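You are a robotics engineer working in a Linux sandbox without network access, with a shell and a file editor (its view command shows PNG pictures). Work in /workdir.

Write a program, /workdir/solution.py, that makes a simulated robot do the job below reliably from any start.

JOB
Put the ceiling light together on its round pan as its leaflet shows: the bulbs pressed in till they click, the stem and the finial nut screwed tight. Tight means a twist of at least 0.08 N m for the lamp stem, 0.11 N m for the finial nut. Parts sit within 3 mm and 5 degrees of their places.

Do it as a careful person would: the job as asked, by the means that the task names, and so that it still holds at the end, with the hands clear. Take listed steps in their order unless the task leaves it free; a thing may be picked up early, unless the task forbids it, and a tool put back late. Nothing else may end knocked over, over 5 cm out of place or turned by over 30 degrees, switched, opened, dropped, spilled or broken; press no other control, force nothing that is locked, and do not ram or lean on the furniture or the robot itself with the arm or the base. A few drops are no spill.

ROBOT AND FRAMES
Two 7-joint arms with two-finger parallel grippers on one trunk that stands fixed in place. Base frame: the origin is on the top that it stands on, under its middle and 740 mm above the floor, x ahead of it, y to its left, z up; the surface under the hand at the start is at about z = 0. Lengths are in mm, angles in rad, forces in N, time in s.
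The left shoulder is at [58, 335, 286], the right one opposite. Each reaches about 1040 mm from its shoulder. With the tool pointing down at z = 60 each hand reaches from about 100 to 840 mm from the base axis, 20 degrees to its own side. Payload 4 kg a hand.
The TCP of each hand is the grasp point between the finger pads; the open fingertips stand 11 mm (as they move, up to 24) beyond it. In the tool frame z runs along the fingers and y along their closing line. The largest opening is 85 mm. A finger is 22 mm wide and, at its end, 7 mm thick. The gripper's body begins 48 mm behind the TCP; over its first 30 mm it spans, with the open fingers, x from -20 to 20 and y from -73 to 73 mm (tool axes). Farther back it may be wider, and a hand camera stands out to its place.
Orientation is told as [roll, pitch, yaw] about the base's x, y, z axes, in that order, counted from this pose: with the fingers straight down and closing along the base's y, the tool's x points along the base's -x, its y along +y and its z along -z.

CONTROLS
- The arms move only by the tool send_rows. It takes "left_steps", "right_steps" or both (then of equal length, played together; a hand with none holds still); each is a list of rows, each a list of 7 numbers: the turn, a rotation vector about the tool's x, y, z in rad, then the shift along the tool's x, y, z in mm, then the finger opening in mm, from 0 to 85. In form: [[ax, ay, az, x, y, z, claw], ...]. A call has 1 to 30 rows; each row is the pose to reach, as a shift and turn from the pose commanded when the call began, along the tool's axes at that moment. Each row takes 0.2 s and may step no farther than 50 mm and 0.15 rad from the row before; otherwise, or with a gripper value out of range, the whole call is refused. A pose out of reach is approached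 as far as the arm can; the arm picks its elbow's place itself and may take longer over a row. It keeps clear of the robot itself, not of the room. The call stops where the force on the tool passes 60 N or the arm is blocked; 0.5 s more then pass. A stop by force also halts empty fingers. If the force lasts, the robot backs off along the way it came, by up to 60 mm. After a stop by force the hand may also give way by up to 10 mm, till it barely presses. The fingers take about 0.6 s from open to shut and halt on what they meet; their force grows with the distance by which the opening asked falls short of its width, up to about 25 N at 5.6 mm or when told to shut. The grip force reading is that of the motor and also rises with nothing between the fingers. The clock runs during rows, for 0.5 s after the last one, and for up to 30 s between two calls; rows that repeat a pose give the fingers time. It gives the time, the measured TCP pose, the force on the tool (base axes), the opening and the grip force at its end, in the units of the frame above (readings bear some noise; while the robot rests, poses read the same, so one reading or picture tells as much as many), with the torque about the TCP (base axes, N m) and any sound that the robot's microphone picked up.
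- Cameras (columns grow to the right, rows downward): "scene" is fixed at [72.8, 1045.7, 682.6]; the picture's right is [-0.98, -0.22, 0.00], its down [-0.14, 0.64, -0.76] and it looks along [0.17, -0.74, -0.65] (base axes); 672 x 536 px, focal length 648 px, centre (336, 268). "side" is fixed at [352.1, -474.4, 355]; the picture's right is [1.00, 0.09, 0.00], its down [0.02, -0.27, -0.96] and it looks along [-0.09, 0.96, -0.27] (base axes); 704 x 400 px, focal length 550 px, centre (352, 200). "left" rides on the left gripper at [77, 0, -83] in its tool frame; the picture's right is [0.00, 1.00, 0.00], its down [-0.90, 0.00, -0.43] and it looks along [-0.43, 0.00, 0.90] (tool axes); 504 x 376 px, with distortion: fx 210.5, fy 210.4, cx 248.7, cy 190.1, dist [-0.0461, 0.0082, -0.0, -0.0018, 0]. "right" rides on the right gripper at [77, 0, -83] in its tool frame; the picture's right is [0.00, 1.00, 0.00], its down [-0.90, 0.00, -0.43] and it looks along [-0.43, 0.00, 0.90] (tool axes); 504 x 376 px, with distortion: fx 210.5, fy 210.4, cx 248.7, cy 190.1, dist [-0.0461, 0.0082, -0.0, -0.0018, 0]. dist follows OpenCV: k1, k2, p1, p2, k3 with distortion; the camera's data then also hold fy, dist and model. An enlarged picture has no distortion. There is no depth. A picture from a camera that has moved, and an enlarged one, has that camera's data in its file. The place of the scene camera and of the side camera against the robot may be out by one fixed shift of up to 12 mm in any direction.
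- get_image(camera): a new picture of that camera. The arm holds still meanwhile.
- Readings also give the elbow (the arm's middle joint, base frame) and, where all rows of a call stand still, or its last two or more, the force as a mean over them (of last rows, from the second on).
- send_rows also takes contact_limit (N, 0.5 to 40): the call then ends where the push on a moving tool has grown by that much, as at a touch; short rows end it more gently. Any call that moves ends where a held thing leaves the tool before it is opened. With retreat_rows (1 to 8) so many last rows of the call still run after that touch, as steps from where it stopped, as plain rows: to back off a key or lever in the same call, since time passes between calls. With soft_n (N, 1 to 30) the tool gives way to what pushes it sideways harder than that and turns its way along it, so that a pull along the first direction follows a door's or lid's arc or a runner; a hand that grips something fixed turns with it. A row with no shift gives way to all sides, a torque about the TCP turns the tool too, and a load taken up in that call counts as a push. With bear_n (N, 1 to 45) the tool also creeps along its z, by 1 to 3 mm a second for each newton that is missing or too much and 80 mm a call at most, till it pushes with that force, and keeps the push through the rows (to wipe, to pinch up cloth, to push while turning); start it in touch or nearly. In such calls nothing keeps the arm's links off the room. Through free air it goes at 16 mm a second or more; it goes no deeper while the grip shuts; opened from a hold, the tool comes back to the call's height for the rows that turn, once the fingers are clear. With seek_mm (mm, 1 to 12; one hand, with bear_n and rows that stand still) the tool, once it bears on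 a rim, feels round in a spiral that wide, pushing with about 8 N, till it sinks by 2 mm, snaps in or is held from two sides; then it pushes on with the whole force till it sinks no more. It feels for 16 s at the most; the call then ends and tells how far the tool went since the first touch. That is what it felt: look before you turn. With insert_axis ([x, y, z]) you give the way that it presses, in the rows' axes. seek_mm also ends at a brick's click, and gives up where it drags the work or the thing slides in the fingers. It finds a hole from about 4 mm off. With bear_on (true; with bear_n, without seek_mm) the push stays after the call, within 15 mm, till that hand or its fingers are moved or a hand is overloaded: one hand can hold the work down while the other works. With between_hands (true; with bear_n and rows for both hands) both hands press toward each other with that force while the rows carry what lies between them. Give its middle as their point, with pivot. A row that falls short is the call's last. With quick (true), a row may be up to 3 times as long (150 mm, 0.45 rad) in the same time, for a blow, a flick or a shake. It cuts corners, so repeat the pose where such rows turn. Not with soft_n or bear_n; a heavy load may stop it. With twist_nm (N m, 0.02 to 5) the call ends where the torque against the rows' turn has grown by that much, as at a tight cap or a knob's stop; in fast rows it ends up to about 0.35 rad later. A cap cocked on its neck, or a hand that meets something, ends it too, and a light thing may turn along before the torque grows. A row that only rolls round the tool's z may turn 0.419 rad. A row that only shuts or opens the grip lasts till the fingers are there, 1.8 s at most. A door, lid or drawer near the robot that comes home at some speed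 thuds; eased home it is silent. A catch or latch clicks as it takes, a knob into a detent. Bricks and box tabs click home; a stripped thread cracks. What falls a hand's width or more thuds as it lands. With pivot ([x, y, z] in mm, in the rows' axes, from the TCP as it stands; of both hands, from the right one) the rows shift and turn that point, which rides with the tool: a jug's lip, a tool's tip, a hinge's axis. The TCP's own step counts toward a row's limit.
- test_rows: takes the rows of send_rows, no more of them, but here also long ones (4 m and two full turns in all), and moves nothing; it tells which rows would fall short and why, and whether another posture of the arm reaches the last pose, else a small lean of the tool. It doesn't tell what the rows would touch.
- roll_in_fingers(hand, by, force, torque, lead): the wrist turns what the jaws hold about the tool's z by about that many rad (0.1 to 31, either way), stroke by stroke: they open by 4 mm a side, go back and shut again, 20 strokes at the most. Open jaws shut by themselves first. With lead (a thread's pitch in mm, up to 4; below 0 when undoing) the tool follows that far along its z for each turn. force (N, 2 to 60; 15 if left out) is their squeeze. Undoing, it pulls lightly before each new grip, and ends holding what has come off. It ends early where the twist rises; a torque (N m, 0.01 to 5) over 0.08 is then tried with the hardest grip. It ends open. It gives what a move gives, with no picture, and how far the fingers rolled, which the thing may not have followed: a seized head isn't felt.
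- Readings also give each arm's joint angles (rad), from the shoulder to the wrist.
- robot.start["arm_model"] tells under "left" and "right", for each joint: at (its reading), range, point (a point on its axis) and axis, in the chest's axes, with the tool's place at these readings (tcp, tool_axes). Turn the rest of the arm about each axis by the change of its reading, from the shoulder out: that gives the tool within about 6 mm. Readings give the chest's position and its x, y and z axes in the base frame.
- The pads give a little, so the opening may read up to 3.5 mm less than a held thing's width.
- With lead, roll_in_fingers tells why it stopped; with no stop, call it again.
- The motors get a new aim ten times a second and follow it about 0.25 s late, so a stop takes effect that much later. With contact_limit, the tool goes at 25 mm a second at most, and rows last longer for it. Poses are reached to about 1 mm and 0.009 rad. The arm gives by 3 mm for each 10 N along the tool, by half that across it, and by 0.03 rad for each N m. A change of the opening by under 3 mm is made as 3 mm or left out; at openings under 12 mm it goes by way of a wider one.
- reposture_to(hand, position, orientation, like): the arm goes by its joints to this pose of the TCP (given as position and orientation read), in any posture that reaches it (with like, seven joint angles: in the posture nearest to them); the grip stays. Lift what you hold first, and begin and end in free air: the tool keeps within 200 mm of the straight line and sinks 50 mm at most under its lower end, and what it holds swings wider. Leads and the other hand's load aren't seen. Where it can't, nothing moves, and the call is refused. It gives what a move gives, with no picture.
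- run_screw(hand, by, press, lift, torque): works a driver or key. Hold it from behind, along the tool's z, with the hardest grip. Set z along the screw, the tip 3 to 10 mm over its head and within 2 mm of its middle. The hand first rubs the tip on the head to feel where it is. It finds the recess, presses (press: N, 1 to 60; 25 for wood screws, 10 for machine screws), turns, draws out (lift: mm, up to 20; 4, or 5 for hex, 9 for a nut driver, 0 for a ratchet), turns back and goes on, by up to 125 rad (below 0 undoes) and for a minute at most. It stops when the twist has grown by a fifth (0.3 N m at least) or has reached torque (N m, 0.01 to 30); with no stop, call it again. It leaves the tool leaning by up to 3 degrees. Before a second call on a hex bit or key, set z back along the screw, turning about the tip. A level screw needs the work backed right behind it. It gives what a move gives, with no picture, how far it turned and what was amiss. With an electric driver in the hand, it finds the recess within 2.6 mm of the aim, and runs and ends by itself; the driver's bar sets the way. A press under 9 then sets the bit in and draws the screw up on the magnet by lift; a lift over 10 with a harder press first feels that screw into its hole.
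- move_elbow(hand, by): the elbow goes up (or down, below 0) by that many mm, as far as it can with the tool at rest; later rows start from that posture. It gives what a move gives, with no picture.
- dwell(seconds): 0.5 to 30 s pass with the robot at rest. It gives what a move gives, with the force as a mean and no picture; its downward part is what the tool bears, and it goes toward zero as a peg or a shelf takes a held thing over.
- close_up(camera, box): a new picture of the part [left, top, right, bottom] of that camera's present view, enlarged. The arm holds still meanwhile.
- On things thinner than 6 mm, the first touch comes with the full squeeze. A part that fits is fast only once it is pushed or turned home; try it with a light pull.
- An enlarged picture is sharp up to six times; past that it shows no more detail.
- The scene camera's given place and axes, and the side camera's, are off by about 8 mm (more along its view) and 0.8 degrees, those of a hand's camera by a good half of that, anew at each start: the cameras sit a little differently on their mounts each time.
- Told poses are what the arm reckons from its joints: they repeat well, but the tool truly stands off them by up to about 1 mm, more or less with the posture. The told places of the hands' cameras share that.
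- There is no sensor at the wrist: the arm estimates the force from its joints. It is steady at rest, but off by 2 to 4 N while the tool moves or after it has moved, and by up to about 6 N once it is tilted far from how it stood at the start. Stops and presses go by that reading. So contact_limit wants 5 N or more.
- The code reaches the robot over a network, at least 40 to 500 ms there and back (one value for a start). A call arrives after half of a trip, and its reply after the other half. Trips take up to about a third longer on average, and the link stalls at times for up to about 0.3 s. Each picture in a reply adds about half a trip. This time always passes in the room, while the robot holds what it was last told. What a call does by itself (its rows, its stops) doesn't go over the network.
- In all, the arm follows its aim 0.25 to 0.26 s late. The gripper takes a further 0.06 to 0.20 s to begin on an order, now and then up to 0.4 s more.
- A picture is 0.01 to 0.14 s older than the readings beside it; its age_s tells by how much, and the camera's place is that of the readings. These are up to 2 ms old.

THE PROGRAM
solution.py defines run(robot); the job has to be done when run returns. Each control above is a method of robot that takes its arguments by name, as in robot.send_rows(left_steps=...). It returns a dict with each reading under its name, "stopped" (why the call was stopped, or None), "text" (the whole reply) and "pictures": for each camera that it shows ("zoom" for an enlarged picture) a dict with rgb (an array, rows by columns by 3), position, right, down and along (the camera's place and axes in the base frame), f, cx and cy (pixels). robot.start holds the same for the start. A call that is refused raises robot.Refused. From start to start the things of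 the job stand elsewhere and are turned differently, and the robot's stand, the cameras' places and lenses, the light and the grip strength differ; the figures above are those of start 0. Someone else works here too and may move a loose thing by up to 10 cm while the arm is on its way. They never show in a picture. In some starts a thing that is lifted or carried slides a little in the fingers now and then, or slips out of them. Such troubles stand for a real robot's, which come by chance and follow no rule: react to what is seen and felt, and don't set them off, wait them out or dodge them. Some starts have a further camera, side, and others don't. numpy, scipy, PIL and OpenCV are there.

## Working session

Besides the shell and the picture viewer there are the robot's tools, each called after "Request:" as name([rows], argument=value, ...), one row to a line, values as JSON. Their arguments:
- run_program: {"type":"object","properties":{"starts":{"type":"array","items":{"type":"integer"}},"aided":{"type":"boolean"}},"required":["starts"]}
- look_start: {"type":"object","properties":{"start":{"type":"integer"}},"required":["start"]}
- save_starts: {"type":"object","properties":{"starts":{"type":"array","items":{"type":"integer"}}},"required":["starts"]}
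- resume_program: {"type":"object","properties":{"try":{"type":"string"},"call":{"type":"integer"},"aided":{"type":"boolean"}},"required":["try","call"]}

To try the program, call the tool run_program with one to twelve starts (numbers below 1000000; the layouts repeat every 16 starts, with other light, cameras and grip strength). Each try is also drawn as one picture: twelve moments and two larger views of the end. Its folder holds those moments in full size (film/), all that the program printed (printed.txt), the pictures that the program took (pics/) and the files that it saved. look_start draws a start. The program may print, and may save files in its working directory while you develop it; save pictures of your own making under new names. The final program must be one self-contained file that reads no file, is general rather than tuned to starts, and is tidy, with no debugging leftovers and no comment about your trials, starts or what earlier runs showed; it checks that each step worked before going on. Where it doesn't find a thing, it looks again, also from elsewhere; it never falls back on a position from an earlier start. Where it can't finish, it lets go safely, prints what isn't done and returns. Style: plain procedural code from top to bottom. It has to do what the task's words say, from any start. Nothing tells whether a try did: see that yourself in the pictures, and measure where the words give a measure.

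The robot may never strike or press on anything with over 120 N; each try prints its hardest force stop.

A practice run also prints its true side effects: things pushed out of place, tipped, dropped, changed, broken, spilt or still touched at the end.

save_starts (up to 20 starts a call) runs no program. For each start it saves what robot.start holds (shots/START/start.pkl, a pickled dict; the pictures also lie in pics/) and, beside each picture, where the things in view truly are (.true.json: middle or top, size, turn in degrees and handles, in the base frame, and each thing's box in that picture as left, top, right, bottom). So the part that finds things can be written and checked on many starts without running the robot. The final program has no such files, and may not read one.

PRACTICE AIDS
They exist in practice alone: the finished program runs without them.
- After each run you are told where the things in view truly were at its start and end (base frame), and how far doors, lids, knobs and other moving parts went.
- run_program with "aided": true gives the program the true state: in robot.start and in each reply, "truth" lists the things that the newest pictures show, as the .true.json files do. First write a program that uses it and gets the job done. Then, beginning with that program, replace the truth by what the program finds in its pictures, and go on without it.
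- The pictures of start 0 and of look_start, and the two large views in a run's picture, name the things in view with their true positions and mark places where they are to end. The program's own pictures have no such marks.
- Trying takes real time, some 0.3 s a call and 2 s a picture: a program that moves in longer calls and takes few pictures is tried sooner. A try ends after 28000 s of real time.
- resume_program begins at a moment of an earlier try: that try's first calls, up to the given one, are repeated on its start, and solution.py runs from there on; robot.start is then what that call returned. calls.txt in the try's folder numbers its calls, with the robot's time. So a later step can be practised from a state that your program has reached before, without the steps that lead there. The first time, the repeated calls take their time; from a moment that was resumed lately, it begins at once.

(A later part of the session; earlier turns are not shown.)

View /tmp/mm.png

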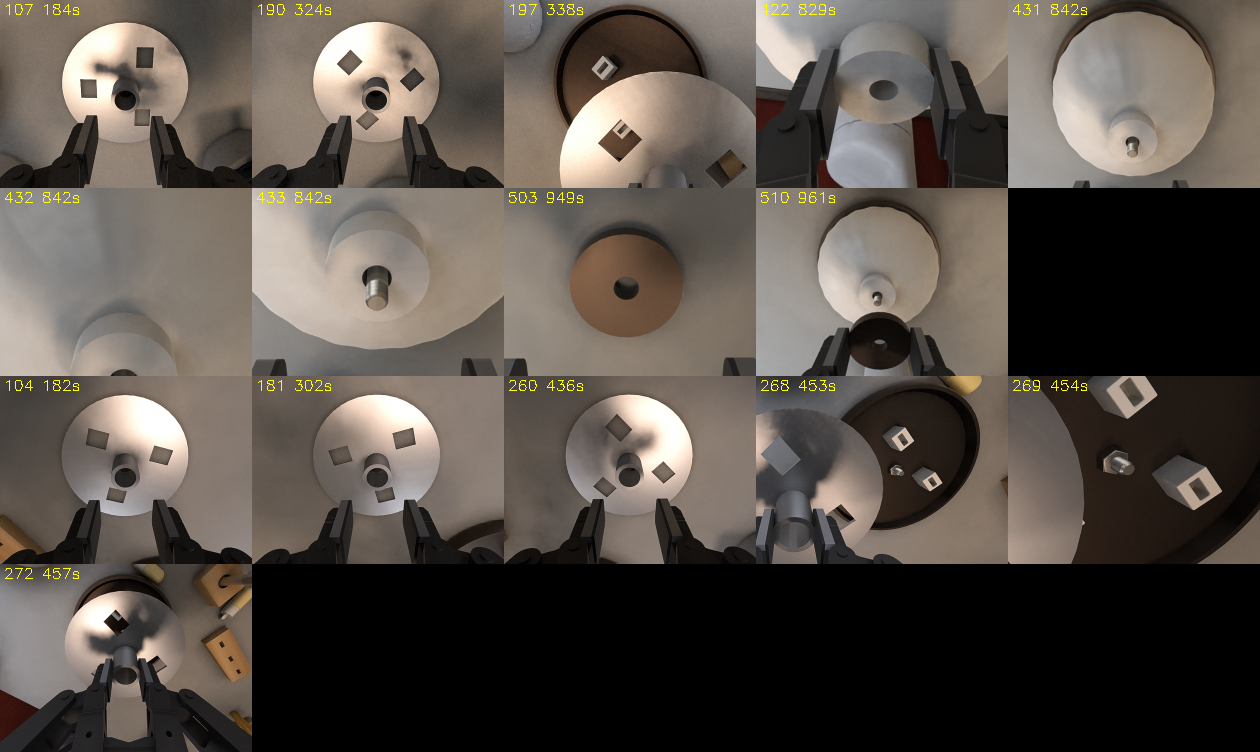

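View /tmp/m205.png

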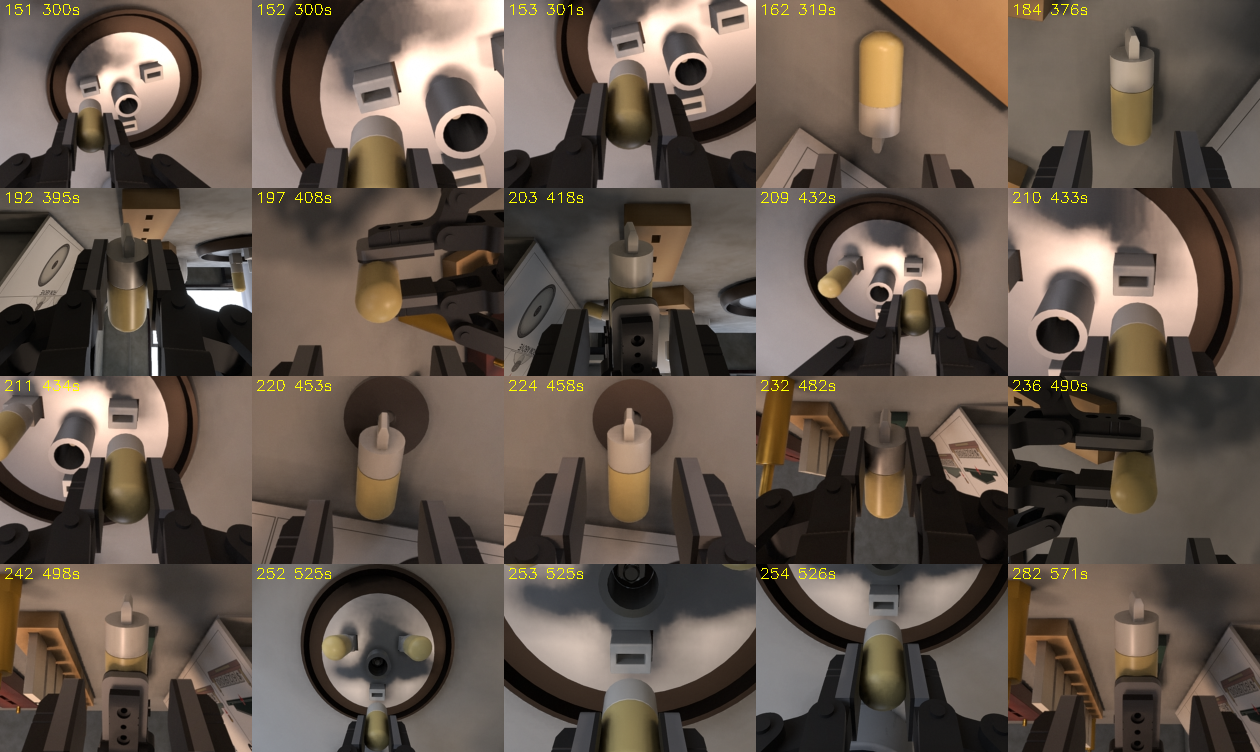

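```bash
cd /workdir && sed -n 1,620p solution.py
```

```text
"""Puts the ceiling light together: reflector, three bulbs, stem, dome shade, trim ring, finial nut."""
from contextlib import suppress
from itertools import product

import cv2
import numpy as np
from scipy.optimize import least_squares
from scipy.spatial import cKDTree
from scipy.spatial.transform import Rotation

HANDS = ("left", "right")
OTHER = {"left": "right", "right": "left"}
SIDE = {"left": 1.0, "right": -1.0}
EX, EY, EZ = np.eye(3)
DOWN = np.diag([-1.0, 1.0, -1.0])
WRIST = 309.5       # from the wrist to the TCP
SPAN = (246, 727)   # from the shoulder to the wrist
PLAY = 7            # by how much the fingers are opened wider than a part
TIME_LIMIT = 6000   # seconds after which no new step is begun
CAMERA = np.array([[0, -0.9027, -0.4303, 77], [1, 0, 0, 0], [0, -0.4303, 0.9027, -83], [0, 0, 0, 1]])

NOW = {}      # the newest readings
HEARD = []    # the sounds of each call
AIM = {}      # hand -> pose last commanded
CLAW = {}     # hand -> opening last commanded
MOUNT = {}    # hand -> its camera's measured pose in the tool frame
LENS = {}     # hand -> its camera's picture size, centre and focal length
LOAD = {}     # hand -> the part that it holds: kind, pose in the tool frame, width between the pads
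LOOSE = []    # the parts that lie about, each with its kind and pose
FITTED = []   # the kinds of the parts that are on the pan, each with its pose in the pan's frame
LAST = {}     # kind -> the place on the table over which such a part was last held
MISSED = []   # the tool poses at which a part could not be taken or fitted
LEVEL = {}    # hand -> the pan's height as its camera sees it
ROOM = {}     # the pan's pose and whether it is lost, and the heights of all that is no part of the lamp


class Trouble(Exception):
    """A step went wrong."""


# ---------------------------------------------------------------- geometry

def vec(*values):
    return np.array(values, float)


def norm(v):
    return np.linalg.norm(v, axis=-1)


def dot(a, b):
    return (a * b).sum(-1)


def unit(v):
    return v / np.maximum(norm(v), 1e-9)[..., None]


def wrap(angle, period=2 * np.pi):
    return (angle + period / 2) % period - period / 2


def heading(v):
    return np.arctan2(v[..., 1], v[..., 0])


def level(angle):
    return vec(np.cos(angle), np.sin(angle), 0)


def turn(rotvec):
    return Rotation.from_rotvec(rotvec).as_matrix()


def rotvec(matrix):
    return Rotation.from_matrix(matrix).as_rotvec()


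def swing(a, b):
    """The shortest rotation vector that takes direction a to direction b."""
    axis = np.cross(a, b)
    return unit(axis) * np.arctan2(norm(axis), dot(a, b))[..., None]


def frame(origin, axes=np.eye(3)):
    pose = np.eye(4)
    pose[:3, :3], pose[:3, 3] = axes, origin
    return pose


def apply(pose, points):
    return points @ pose[:3, :3].T + pose[:3, 3]


def inverse(pose):
    return np.linalg.inv(pose)


def shifted(pose, shift):
    return frame(shift) @ pose


def backed(pose, distance):
    return shifted(pose, -distance * pose[:3, 2])


def at_height(pose, z):
    return shifted(pose, EZ * (z - pose[2, 3]))


def pointing_down(position, side, lean=0.0):
    """Tool pose with the camera on the given side (a heading); lean tips the wrist toward that side."""
    return frame(position, turn(EZ * (side + np.pi)) @ DOWN @ turn(-EY * lean))


# ---------------------------------------------------------------- moving the arms

def shoulder(hand):
    return vec(60, 330 * SIDE[hand], 286)


def told(hand):
    axes = Rotation.from_euler("xyz", NOW[hand + "_orientation"]).as_matrix() @ DOWN
    return frame(NOW[hand + "_position"], axes)


def opening(hand):
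    return NOW[hand + "_width"]


def force(hand):
    return vec(*NOW[hand + "_ft_force"])


def take_readings(reply):
    NOW.clear()
    NOW.update(reply)
    HEARD.append(str(reply.get("heard")))
    return reply


def wrist_of(hand, pose):
    return pose[..., :3, 3] - WRIST * pose[..., :3, 2] - shoulder(hand)


def lean_and_twist(hand, pose):
    """The tool's lean from plumb, and its turn from where the camera faces away from the shoulder."""
    lean = swing(-EZ, pose[..., :3, 2])
    side = heading(dot(turn(-lean), pose[..., None, :3, 0]))
    return lean, wrap(side - heading(pose[..., :3, 3] - shoulder(hand)))


def ease(hand, poses):
    """Per pose, how far the arm is from its limits and from the parked other arm: 1 is ample, under 0 too little."""
    wrist, (x, y, z) = wrist_of(hand, poses), poses[:, :3, :3].transpose(2, 0, 1)
    span, sideways = norm(wrist)[:, None], unit(np.cross(EZ, wrist))
    rise = np.arccos(np.clip((421 ** 2 + span ** 2 - 314 ** 2) / (2 * 421 * span), -1, 1))
    forearm = unit(wrist - 421 * (np.cos(rise) * unit(wrist) + np.sin(rise) * np.cross(unit(wrist), sideways)))
    hinge = np.cross(forearm, z)
    swivel = np.arccos(np.clip(dot(unit(hinge), sideways), -1, 1))
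    bend = np.arctan2(norm(hinge), dot(forearm, z))
    roll, twist = np.arctan2(dot(hinge, x), -dot(hinge, y)), lean_and_twist(hand, poses)[1]
    flat, other = wrist[:, :2], vec(88, -378 * SIDE[hand]) - shoulder(hand)[:2]
    gap = norm(flat * np.clip(flat @ other / dot(flat, flat), 0, 1)[:, None] - other)
    return np.min([(span[:, 0] - SPAN[0]) / 30, (SPAN[1] - span[:, 0]) / 30, (gap - 115) / 30,
                   (2.0 - swivel) / 0.6, (bend - 0.15) / 0.3, (1.95 - bend) / 0.3,
                   (2.9 - np.max(np.abs([roll, twist, roll - twist]), 0)) / 0.6], 0).clip(-1, 1)


def within_reach(hand, pose):
    """The pose, drawn in or pushed out at its height till the arm can take it."""
    wrist = wrist_of(hand, pose)
    flat, (least, most) = wrist * vec(1, 1, 0), np.sqrt(np.maximum(np.square(SPAN) - wrist[2] ** 2, 0))
    return shifted(pose, unit(flat) * (np.clip(norm(flat), least, most) - norm(flat)))


def straight(a, b, step=45.0):
    """Poses from a to b, one row apart."""
    shift, spin = b[:3, 3] - a[:3, 3], rotvec(b[:3, :3] @ a[:3, :3].T)
    count = int(max(1, np.ceil(norm(shift) / step), np.ceil(norm(spin) / 0.14)))
    return [frame(a[:3, 3] + shift * k / count, turn(spin * k / count) @ a[:3, :3]) for k in range(1, count + 1)]


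def across(hand, a, b):
    """Poses from a to b that keep off the robot's columns and turn the way the wrist can."""
    (lean_a, twist_a), (lean_b, twist_b) = lean_and_twist(hand, a), lean_and_twist(hand, b)
    count = int(2 + max(norm(b[:3, 3] - a[:3, 3]) / 40, (abs(twist_b - twist_a) + norm(lean_b - lean_a)) / 0.13))
    poses = []
    for s in np.arange(1, count + 1) / count:
        position = a[:3, 3] + s * (b[:3, 3] - a[:3, 3])
        for column in (shoulder(hand)[:2], np.zeros(2)):
            ends = [min(260, norm(end[:2, 3] - column)) for end in (a, b)]
            room = min(260, ends[0] + 400 * s, ends[1] + 400 * (1 - s))
            position[:2] = column + unit(position[:2] - column) * max(room, norm(position[:2] - column))
        side = heading(position - shoulder(hand)) + twist_a + s * (twist_b - twist_a)
        poses.append(frame(position, turn(lean_a + s * (lean_b - lean_a)) @ pointing_down(position, side)[:3, :3]))
    return poses


def rows_for(hand, poses):
    steps = [inverse(AIM[hand]) @ pose for pose in poses]
    return [[*map(float, rotvec(step[:3, :3])), *map(float, step[:3, 3]), float(CLAW[hand])] for step in steps]


def play(robot, hand, poses, **options):
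    """Runs the hand through the poses; returns why it stopped early, or None."""
    fine = [AIM[hand]]
    for pose in poses:
        fine += straight(fine[-1], pose, 49.0)
    for first in range(1, len(fine), 30):
        part = fine[first:first + 30]
        reply = take_readings(robot.send_rows(**{hand + "_steps": rows_for(hand, part)}, **options))
        short = next((key for key in reply if "out of reach" in key), None)
        off = inverse(part[-1]) @ told(hand)
        reached = not reply["stopped"] and norm(off[:3, 3]) < 3 and norm(rotvec(off[:3, :3])) < 0.02
        AIM[hand] = part[-1] if reached else told(hand)
        if hand in LOAD:
            LAST[LOAD[hand]["kind"]] = AIM[hand][:3, 3] * vec(1, 1, 0)
            if opening(hand) < LOAD[hand]["width"] - 7:
                raise Trouble(f"the {LOAD.pop(hand)['kind']} slipped out of the {hand} hand")
        if reply["stopped"] or short:
            return reply["stopped"] or reply[short]
    return None


def move(robot, hand, *poses):
    """A move through free air."""
    stopped = play(robot, hand, poses)
    if stopped:
        raise Trouble(f"the {hand} arm stopped on its way: {stopped}")


def way_to(hand, goal):
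    """Poses on the straight way to the goal, each within the arm's reach."""
    return [within_reach(hand, pose) for pose in straight(AIM[hand], goal)]


def feel(robot, hand, goal, limit=6):
    """Goes slowly to the goal or to a touch; returns how far short it is."""
    play(robot, hand, straight(AIM[hand], goal, 3.0), contact_limit=limit)
    return norm(AIM[hand][:3, 3] - goal[:3, 3])


def set_claw(robot, hand, width):
    """Opens or shuts the fingers; a change too small for the gripper is made by way of another opening."""
    if 0.3 < abs(width - CLAW[hand]) < 3.5:
        set_claw(robot, hand, width + PLAY if width < 75 else width - PLAY)
    CLAW[hand] = width
    play(robot, hand, [AIM[hand]] * 2)
    return opening(hand)


def unwind(robot, hand, z):
    """If the upper arm has wound itself far round, rises well above z and turns it back to the middle of its range."""
    if abs(NOW[hand + "_joint angles"][2]) < 0.8:
        return
    play(robot, hand, way_to(hand, at_height(AIM[hand], max(z + 50, 300))))
    pose, joints = AIM[hand], NOW[hand + "_joint angles"]
    like = [-SIDE[hand] * heading(pose[:3, 3] - shoulder(hand)), 0.2, 0, joints[3], 0, joints[5],
            -SIDE[hand] * lean_and_twist(hand, pose)[1]]
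    angles = Rotation.from_matrix(pose[:3, :3] @ DOWN).as_euler("xyz")
    with suppress(robot.Refused):
        take_readings(robot.reposture_to(hand=hand, position=pose[:3, 3].tolist(), orientation=angles.tolist(),
                                         like=[float(angle) for angle in like]))


# ---------------------------------------------------------------- pictures

def project(view, points):
    seen = apply(inverse(view["camera"]), points)
    return view["centre"] + view["f"] * seen[..., :2] / np.maximum(seen[..., 2:], 1.0)


def sample(image, pixels):
    """The image's values at the pixels, 0 outside it."""
    flat = np.clip(pixels, -9, 9999).reshape(-1, 2).astype(np.float32)
    grid = np.resize(flat, (len(flat) // 1024 + 1, 1024, 2))
    values = cv2.remap(image, grid, None, cv2.INTER_LINEAR).reshape(-1, *image.shape[2:])
    return values[:len(flat)].reshape(pixels.shape[:-1] + image.shape[2:])


def inside(view, pixels, border=2):
    return ((pixels > border) & (pixels < vec(*view["colour"].shape[1::-1]) - 1 - border)).all(-1)


def as_view(picture, hand):
    """A picture with its true camera pose, and the tool's pose as it was taken."""
    left, _, right = np.linalg.svd(np.array([picture["right"], picture["down"], picture["along"]]).T)
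    tool = frame(picture["position"], left @ right) @ inverse(CAMERA)
    colour = cv2.GaussianBlur(picture["rgb"].astype(np.float32), (0, 0), 0.8)
    return {"hand": hand, "tool": tool, "camera": tool @ MOUNT.get(hand, CAMERA), "colour": colour,
            "f": picture["f"], "centre": vec(picture["cx"], picture["cy"]) - 0.5}


def picture_of(robot, hand, box):
    """An enlarged picture; it tells the tool's pose more exactly than the readings do."""
    view = as_view(robot.close_up(camera=hand, box=[float(edge) for edge in box])["pictures"]["zoom"], hand)
    AIM[hand] = view["tool"]
    return view


def look(robot, hand, point, span):
    """An enlarged picture that shows about span mm around the point."""
    seen = apply(inverse(told(hand) @ MOUNT[hand]), point)
    flat, size, f = seen[:2] / max(seen[2], 1), LENS[hand]["size"], LENS[hand]["f"]
    half = size / 2 * np.clip(f * span / max(seen[2], 1) / size[1], 1 / 6, 1)
    middle = np.clip(LENS[hand]["centre"] + f * flat * (1 - 0.04 * min(flat @ flat, 2)), half, size - half)
    return picture_of(robot, hand, [*(middle - half), *(middle + half)])


# ---------------------------------------------------------------- fitting outlines to pictures
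# An outline is an array of rows: a point on an edge, and the edge's direction there.

def line(a, b, count=6):
    s = (np.arange(count)[:, None] + 0.5) / count
    a, b = vec(*a), vec(*b)
    return np.hstack([a + s * (b - a), np.tile(unit(b - a), (count, 1))])


def circle(radius, z, count=36):
    a = np.arange(count) * 2 * np.pi / count
    zero = np.zeros(count)
    return np.column_stack([radius * np.cos(a), radius * np.sin(a), zero + z, -np.sin(a), np.cos(a), zero])


def rectangle(centre, length, width, count=5):
    corners = vec(*centre) + np.array([[1, 1, 0], [-1, 1, 0], [-1, -1, 0], [1, -1, 0]]) * vec(length, width, 0) / 2
    sides = zip(corners, np.roll(corners, -1, 0))
    return np.vstack([line(0.92 * a + 0.08 * b, 0.08 * a + 0.92 * b, count) for a, b in sides])


def placed(pose, outline):
    return np.hstack([apply(pose, outline[:, :3]), outline[:, 3:] @ pose[:3, :3].T])


def traced(view, outline):
    """The outline's pixels and the directions across it."""
    pixels = project(view, outline[..., :3])
    along = unit(project(view, outline[..., :3] + 0.1 * outline[..., 3:]) - pixels)
    return pixels, along[..., ::-1] * vec(-1, 1)


def edge_directions(colour):
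    """Per pixel, the edge's direction as a doubled angle; sharp edges count alike whatever their contrast."""
    gx, gy = (cv2.Sobel(np.sqrt(colour + 4), cv2.CV_32F, *order) / 4 for order in ((1, 0), (0, 1)))
    xx, yy, xy = (cv2.transform(product, np.full((1, 3), 1 / 3)) for product in (gx * gx, gy * gy, gx * gy))
    return np.dstack([xx - yy, 2 * xy]) / (xx + yy + 0.04)[..., None]


def edge_score(view, edges, outlines):
    """For each outline, the number of its points that agree with the picture's edges."""
    pixels, normal = traced(view, outlines)
    field = sample(edges, pixels)
    agreement = field[..., 0] * (normal[..., 0] ** 2 - normal[..., 1] ** 2) + field[..., 1] * 2 * normal.prod(-1)
    return np.minimum(agreement, 1.0).sum(-1)


def steps(limit, step):
    return np.arange(-limit, limit + step / 2, step)


def grid(*axes):
    return np.stack(np.meshgrid(*axes, indexing="ij"), -1).reshape(-1, len(axes))


def seen_outline(outline_of, pose, view):
    return placed(pose, outline_of(apply(inverse(pose), view["camera"][:3, 3])))


def search_part(views, outline_of, poses, shifts, blur=2.0):
    """The best of the poses at the best of the shifts (on the base's axes), and its score."""
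    parts = np.array_split(np.hstack([shifts, 0 * shifts])[:, None], len(shifts) // 1500 + 1)
    scores, visible = np.zeros((len(poses), len(shifts))), np.zeros((len(poses), 1))
    for view in views:
        edges = cv2.GaussianBlur(edge_directions(view["colour"]), (0, 0), blur) * max(1.0, 0.6 * blur)
        for k, pose in enumerate(poses):
            outline = seen_outline(outline_of, pose, view)
            outline = outline[inside(view, project(view, outline[:, :3]))]
            scores[k] += np.concatenate([edge_score(view, edges, outline + part) for part in parts])
            visible[k] += len(outline)
    scores /= np.maximum(visible, 30)
    which, where = np.unravel_index(scores.argmax(), scores.shape)
    return shifted(poses[which], shifts[where]), scores.max()


def nearest_edges(view, outline, reach):
    """For each point of the outline, the clearest edge within reach (pixels) across it."""
    pixels, normal = traced(view, outline)
    offsets = steps(reach + 1, 0.5)
    across_edge = pixels[:, None] + offsets[:, None] * normal[:, None]
    along = (normal[:, ::-1] * vec(-1, 1))[:, None]
    profile = sum(sample(view["colour"], across_edge + k * along) for k in (-2, -1, 0, 1, 2)) / 5
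    slope = norm(profile[:, 2:] - profile[:, :-2]) / np.sqrt(3)
    low, mid, high = slope[:, :-2], slope[:, 1:-1], slope[:, 2:]
    peaks = np.sqrt(mid) * (mid >= low) * (mid >= high) * np.exp(-0.5 * (offsets[2:-2] / reach) ** 2)
    at = np.arange(len(pixels)), peaks.argmax(1)
    offset = offsets[2:-2][at[1]] + 0.25 * (low[at] - high[at]) / np.minimum(low[at] - 2 * mid[at] + high[at], -1e-6)
    found = (peaks[at] > 0.9) & inside(view, across_edge[:, 0]) & inside(view, across_edge[:, -1])
    return pixels + offset[:, None] * normal, normal, found * np.minimum(1.0, mid[at] / 4)


def fit_part(views, outline_of, pose, about, shift, spin, reaches=(8, 5, 3, 2)):
    """The pose near the given one that lays the outline on the pictures' edges, and the share that then lies on one.
    Shift and spin tell how far it is likely to be off, on the axes of the frame `about`."""
    spread, best = np.maximum(vec(*shift, *spin), 1e-5), np.zeros(6)

    def motion(x):
        return about @ frame(x[:3], turn(x[3:])) @ inverse(about)

    for reach in reaches:
        outlines = [seen_outline(outline_of, motion(best) @ pose, view) for view in views]
        edges = [nearest_edges(view, outline, reach) for view, outline in zip(views, outlines)]
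        weight, undo = np.concatenate([edge[2] for edge in edges]), inverse(motion(best))

        def gaps(x):
            step = motion(x) @ undo
            return np.concatenate([((project(view, apply(step, outline[:, :3])) - pixels) * normal).sum(1)
                                   for view, outline, (pixels, normal, _) in zip(views, outlines, edges)])

        best = least_squares(lambda x: np.append(gaps(x) * weight, x / spread), best,
                             loss="cauchy", f_scale=reach / 4, x_scale=spread, max_nfev=12).x
    return motion(best) @ pose, np.mean((abs(gaps(best)) < 1.0) & (weight > 0.2))



# ---------------------------------------------------------------- the hand cameras' true mounts

def gripper_outline():
    """Edges of the open pads and of the palm, in the tool frame."""
    edges = []
    for s in (1, -1):
        edges += [line((-10.8, s * 42.84, -24), (-10.8, s * 42.84, 3), 12),
                  line((-6, s * 42.84, 11.2), (6, s * 42.84, 11.2), 6),
                  line((11.36, s * 44.33, -25), (11.36, s * 44.33, 5), 12),
                  line((11.36, s * 49.4, -25), (11.36, s * 49.4, 5), 12),
                  line((11.36, s * 45.3, -26.48), (11.36, s * 49, -26.48), 4),
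                  line((10, s * 45.3, 9.59), (10, s * 48.8, 9.59), 4),
                  line((10.93, s * 8.5, -48.8), (10.93, s * 14.7, -48.8), 8),
                  line((10.93, s * 15.39, -49.3), (10.93, s * 15.39, -51.1), 5),
                  line((10.93, s * 7.07, -49.01), (10.93, s * 0.8, -50.7), 8)]
    return np.vstack(edges)


def gripper_pictures(robot, hand):
    centre, f = LENS[hand]["centre"], LENS[hand]["f"]
    boxes = [(-0.85, 0.05, -0.08, 0.62), (0.06, 0.05, 0.83, 0.62), (-0.4, 0.31, 0.37, 0.88)]
    return [picture_of(robot, hand, np.tile(centre, 2) + f * vec(*box)) for box in boxes]


def measure_mount(hand, views):
    """Sets MOUNT from pictures of the hand's own open fingers; tells whether they fitted."""
    edges, views, pose = gripper_outline(), [dict(view, camera=CAMERA) for view in views], np.eye(4)
    for step, count, blur in ((1.5, 10, 5.0), (0.5, 4, 2.5)):
        pose = search_part(views, lambda eye: edges, [pose], grid(*[steps(count * step, step)] * 3), blur)[0]
    pose, share = fit_part(views, lambda eye: edges, pose, CAMERA, (5, 5, 5), (0.01, 0.01, 0.01), (8, 6, 4, 3, 2))
    if share > 0.22:
        MOUNT[hand] = inverse(pose) @ CAMERA
    return hand in MOUNT


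# ---------------------------------------------------------------- the parts' shapes
# A part's frame has its z along the part's axis and its origin at the lower end. A profile lists heights and radii.

SOCKETS = [43.1 * level(np.radians(120 * k - 90)) for k in range(3)]
SOCKET_TOP = 29.7
BULB = [(10.8, 10.5), *((53.5 + 7.3 * np.sin(a), 10.5 * np.cos(a)) for a in np.linspace(0, np.pi / 2, 7))]
STEM = [(0, 7.6), (13.8, 7.6), (13.8, 5.95), (61, 5.95), (61, 10.7), (85, 10.7), (85, 3.95), (122.5, 3.95),
        (122.5, 3), (124.2, 3)]
FINIAL = [(0, 11.4), (11, 11.4), (11, 12.9), (23.6, 12.9), (24.55, 9.9), (28.6, 4.27), (33.25, 5.7), (39.1, 1)]
RING = [(0, 21.1), (7, 21.1)]
PAN = [(0, 100), (19.7, 96.3), (19.7, 56), (SOCKET_TOP, 56)]
REFLECTOR = [(0, 74.45), (2, 74.45), (2, 14.5), (40, 14.5)]
DOME = [(0, 88), (20, 87.6), (40, 85.2), (55, 81), (70, 73), (80, 63.4), (90, 46), (98, 19.6), (117.8, 19.6)]


def flanks(profile, eye, step):
    """Both sides of a turned shape as the eye sees them."""
    edges = [np.zeros((0, 6))]
    for low, high in zip(np.array(profile), np.array(profile[1:])):
        if high[0] > low[0]:
            count = int(np.ceil(norm(high - low) / step))
            h, r = (low + (np.arange(count)[:, None] + 0.5) / count * (high - low)).T
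            slope = (high[1] - low[1]) / (high[0] - low[0])
            cosine = (r - slope * (h - eye[2])) / max(norm(eye[:2]), 1e-6)
            h, r, half = h[abs(cosine) < 1], r[abs(cosine) < 1], np.arccos(cosine[abs(cosine) < 1])
            for a in (heading(eye) + half, heading(eye) - half):
                points = np.column_stack([r * np.cos(a), r * np.sin(a), h])
                outward = np.column_stack([np.cos(a), np.sin(a), 0 * a - slope])
                edges.append(np.hstack([points, unit(np.cross(outward, points - eye))]))
    return np.vstack(edges)


def unhidden(edges, profile, eye):
    """The points of the edges that the turned shape doesn't hide from the eye."""
    outline = np.vstack(edges)
    rays = outline[:, None, :3] + unit(eye - outline[:, :3])[:, None] * np.geomspace(0.6, 150, 32)[:, None]
    radii = np.interp(rays[..., 2], *np.transpose(profile), left=0, right=0)
    return outline[(norm(rays[..., :2]) > radii - 0.2).all(1)]


def slots_outline(eye):
    return np.vstack([rectangle(socket + SOCKET_TOP * EZ, 14.7, 5.53) for socket in SOCKETS] + [circle(96.3, 19.7, 60)])


def pan_outline(eye):
    return np.vstack([rectangle(socket + SOCKET_TOP * EZ, 21.14, 17.11) for socket in SOCKETS] + [slots_outline(eye)])


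def reflector_outline(eye):
    holes = [rectangle(socket + 2 * EZ, 22.84, 18.81) for socket in SOCKETS]
    return np.vstack([circle(74.45, 2, 60), circle(14.5, 40, 20), circle(10.7, 40, 20), *holes])


def blade_outline(eye):
    """The edges of a bulb's chamfered blade on those of its faces that are turned to the eye."""
    corners = np.array([[1, 1], [-1, 1], [-1, -1], [1, -1]]) / 2
    tiers = np.array([np.column_stack([corners * size, np.full(4, z)])
                      for size, z in (((11.8, 2.35), 0), ((13.9, 4.75), 2.9), ((13.9, 4.75), 10.8))])
    after = np.roll(tiers, -1, 1)
    front = (np.cross(after - tiers, np.roll(tiers, -1, 0) - tiers) * (eye - tiers)).sum(-1) > 0
    edges = []
    for k in range(4):
        edges += [(tiers[0, k], after[0, k], 7 - 5 * (k % 2), front[0, k] or eye[2] < 0),
                  (tiers[2, k], after[2, k], 5 - 3 * (k % 2), front[1, k]),
                  *((tiers[j, k], tiers[j + 1, k], 3 + 2 * j, front[j, k] or front[j, k - 1]) for j in (0, 1))]
    return np.vstack([line(a, b, count * int(seen)) for a, b, count, seen in edges])


def crown_outline(eye):
    """The silhouette of a bulb's rounded end, which is half of a flattened ball."""
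    ball = frame(53.5 * EZ, np.diag([10.5, 10.5, 7.3]))
    toward = apply(inverse(ball), eye)
    rim = circle(np.sqrt(1 - 1 / dot(toward, toward)), 1 / norm(toward), 40)
    rim = placed(ball @ frame(np.zeros(3), turn(swing(EZ, toward))), rim)
    return rim[rim[:, 2] > 53.5]


def bulb_outline(eye):
    rims = [circle(10.5, 10.8, 24), circle(10.5, 26.3, 24)]
    return unhidden([flanks(BULB[:2], eye, 2), crown_outline(eye), *rims, blade_outline(eye)], BULB, eye)


def stem_outline(eye):
    """From near by, the sides of the hexagon and of the knurl are left out: they change as the stem turns."""
    sides = [STEM] if norm(eye) > 300 else [STEM[2:4], STEM[6:8]]
    rims = [circle(STEM[k][1], STEM[k][0], count) for k, count in ((0, 16), (2, 16), (5, 30), (6, 12), (9, 16))]
    return unhidden([flanks(side, eye, 3) for side in sides] + rims, STEM, eye)


def finial_outline(eye):
    sides = [FINIAL] if norm(eye) > 250 else [FINIAL[:2], FINIAL[5:]]
    rims = [circle(FINIAL[k][1], FINIAL[k][0], count) for k, count in ((0, 40), (3, 24), (4, 16), (6, 20))]
    return unhidden([flanks(side, eye, 1.2) for side in sides] + rims, FINIAL, eye)


def ring_outline(eye):
    return unhidden([circle(21.1, 0), circle(21.1, 7), circle(4.77, 7, 16)], RING, eye)


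def dome_outline(eye):
    """The edges of the neck and its hole; from far off, the silhouette too."""
    rims = np.array([circle(r, h) for h, r in DOME[:-2]])
    bulge = dot(rims[..., :2] - eye[:2], unit(rims[..., :2])) / (eye[2] - rims[..., 2])
    silhouette = rims[bulge.argmax(0), np.arange(36)] if eye[2] > 350 else rims[0]
    return unhidden([circle(19.6, 117.8), circle(5.54, 117.8), silhouette], DOME, eye)


def leaflet_outline(eye):
    """The sloping sides of a leaflet on its stand, whose origin is the middle of its foot."""
    return np.vstack([line((0, y, 0), (110, y, 190), 30) for y in (-210, 210)] + [line((0, -210, 0), (0, 210, 0), 20)])


# Per kind: its outline, its profile and the least score of a find; for an upright grip, its width and the tips' height.
PARTS = {"pan": dict(outline=pan_outline, profile=PAN, score=0.36),
         "reflector": dict(outline=reflector_outline, profile=REFLECTOR, score=0.4, width=29, floor=23.5),
         "dome": dict(outline=dome_outline, profile=DOME, score=0.37, width=39, floor=100),
         "stem": dict(outline=stem_outline, profile=STEM, score=0.3, width=22.5, floor=62),
         "bulb": dict(outline=bulb_outline, profile=[(0, 7), (10.8, 7), *BULB], score=0.3, width=21, floor=34),
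         "finial": dict(outline=finial_outline, profile=FINIAL, score=0.33, width=26, floor=11.5),
         "ring": dict(outline=ring_outline, profile=RING, score=0.33, width=42, floor=1)}

# Per kind, heights in the pan's frame: where it comes to rest when set down, above which it can't touch anything, and
# where it waits while the camera looks at the lamp, how far aside. Further, how far above its seat the hand has to
# reach, by how much it may stay above its seat, and how many tries it gets, how far apart.
SEATS = {"reflector": dict(z=8, entry=34, look=100, aside=140, rise=45, high=3.5, tries=12, slack=0.65),
         "bulb": dict(z=18.8, entry=34, look=62, aside=0, rise=45, high=7, tries=6, slack=1.25),
         "stem": dict(z=20, entry=52, look=80, aside=0, rise=60, high=3.5, tries=10, slack=0.9),
         "dome": dict(z=8, entry=52, look=170, aside=210, rise=150, high=3.5, tries=10, slack=1.2),
         "ring": dict(z=126, entry=145, look=200, aside=0, rise=60, high=7.5, tries=10, slack=0.9),
         "finial": dict(z=139, entry=145, look=175, aside=0, rise=36, high=3.5, tries=10, slack=0.8)}

# Per kind that is screwed on: the twist to tighten it with, the least turn that this takes, and its height then.
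SCREWED = {"stem": dict(torque=0.15, turn=12, z=16.7), "finial": dict(torque=0.18, turn=22, z=134)}


def length_of(kind):
    return PARTS[kind]["profile"][-1][0]


def radius_of(kind):
    return max(radius for _, radius in PARTS[kind]["profile"])


def middle(kind, pose):
    return apply(pose, length_of(kind) / 2 * EZ)


def surface(profile, step):
    """Points all over a turned shape."""
    corners = np.array([(profile[0][0], 0), *profile, (profile[-1][0], 0)], float)
    rings = np.vstack([np.linspace(a, b, int(norm(b - a) / step) + 2) for a, b in zip(corners, corners[1:])])
    return np.vstack([circle(r, h, int(6.3 * r / step) + 4)[:, :3] for h, r in rings])


def lying(position, toward, dip=0.0):
    """The pose of a part that lies with its axis along the heading, dipping by an angle."""
    return frame(position, np.array([np.cross(EZ, level(toward)), EZ, level(toward)]).T @ turn(EX * dip))


def standing(position, yaw=0.0):
```

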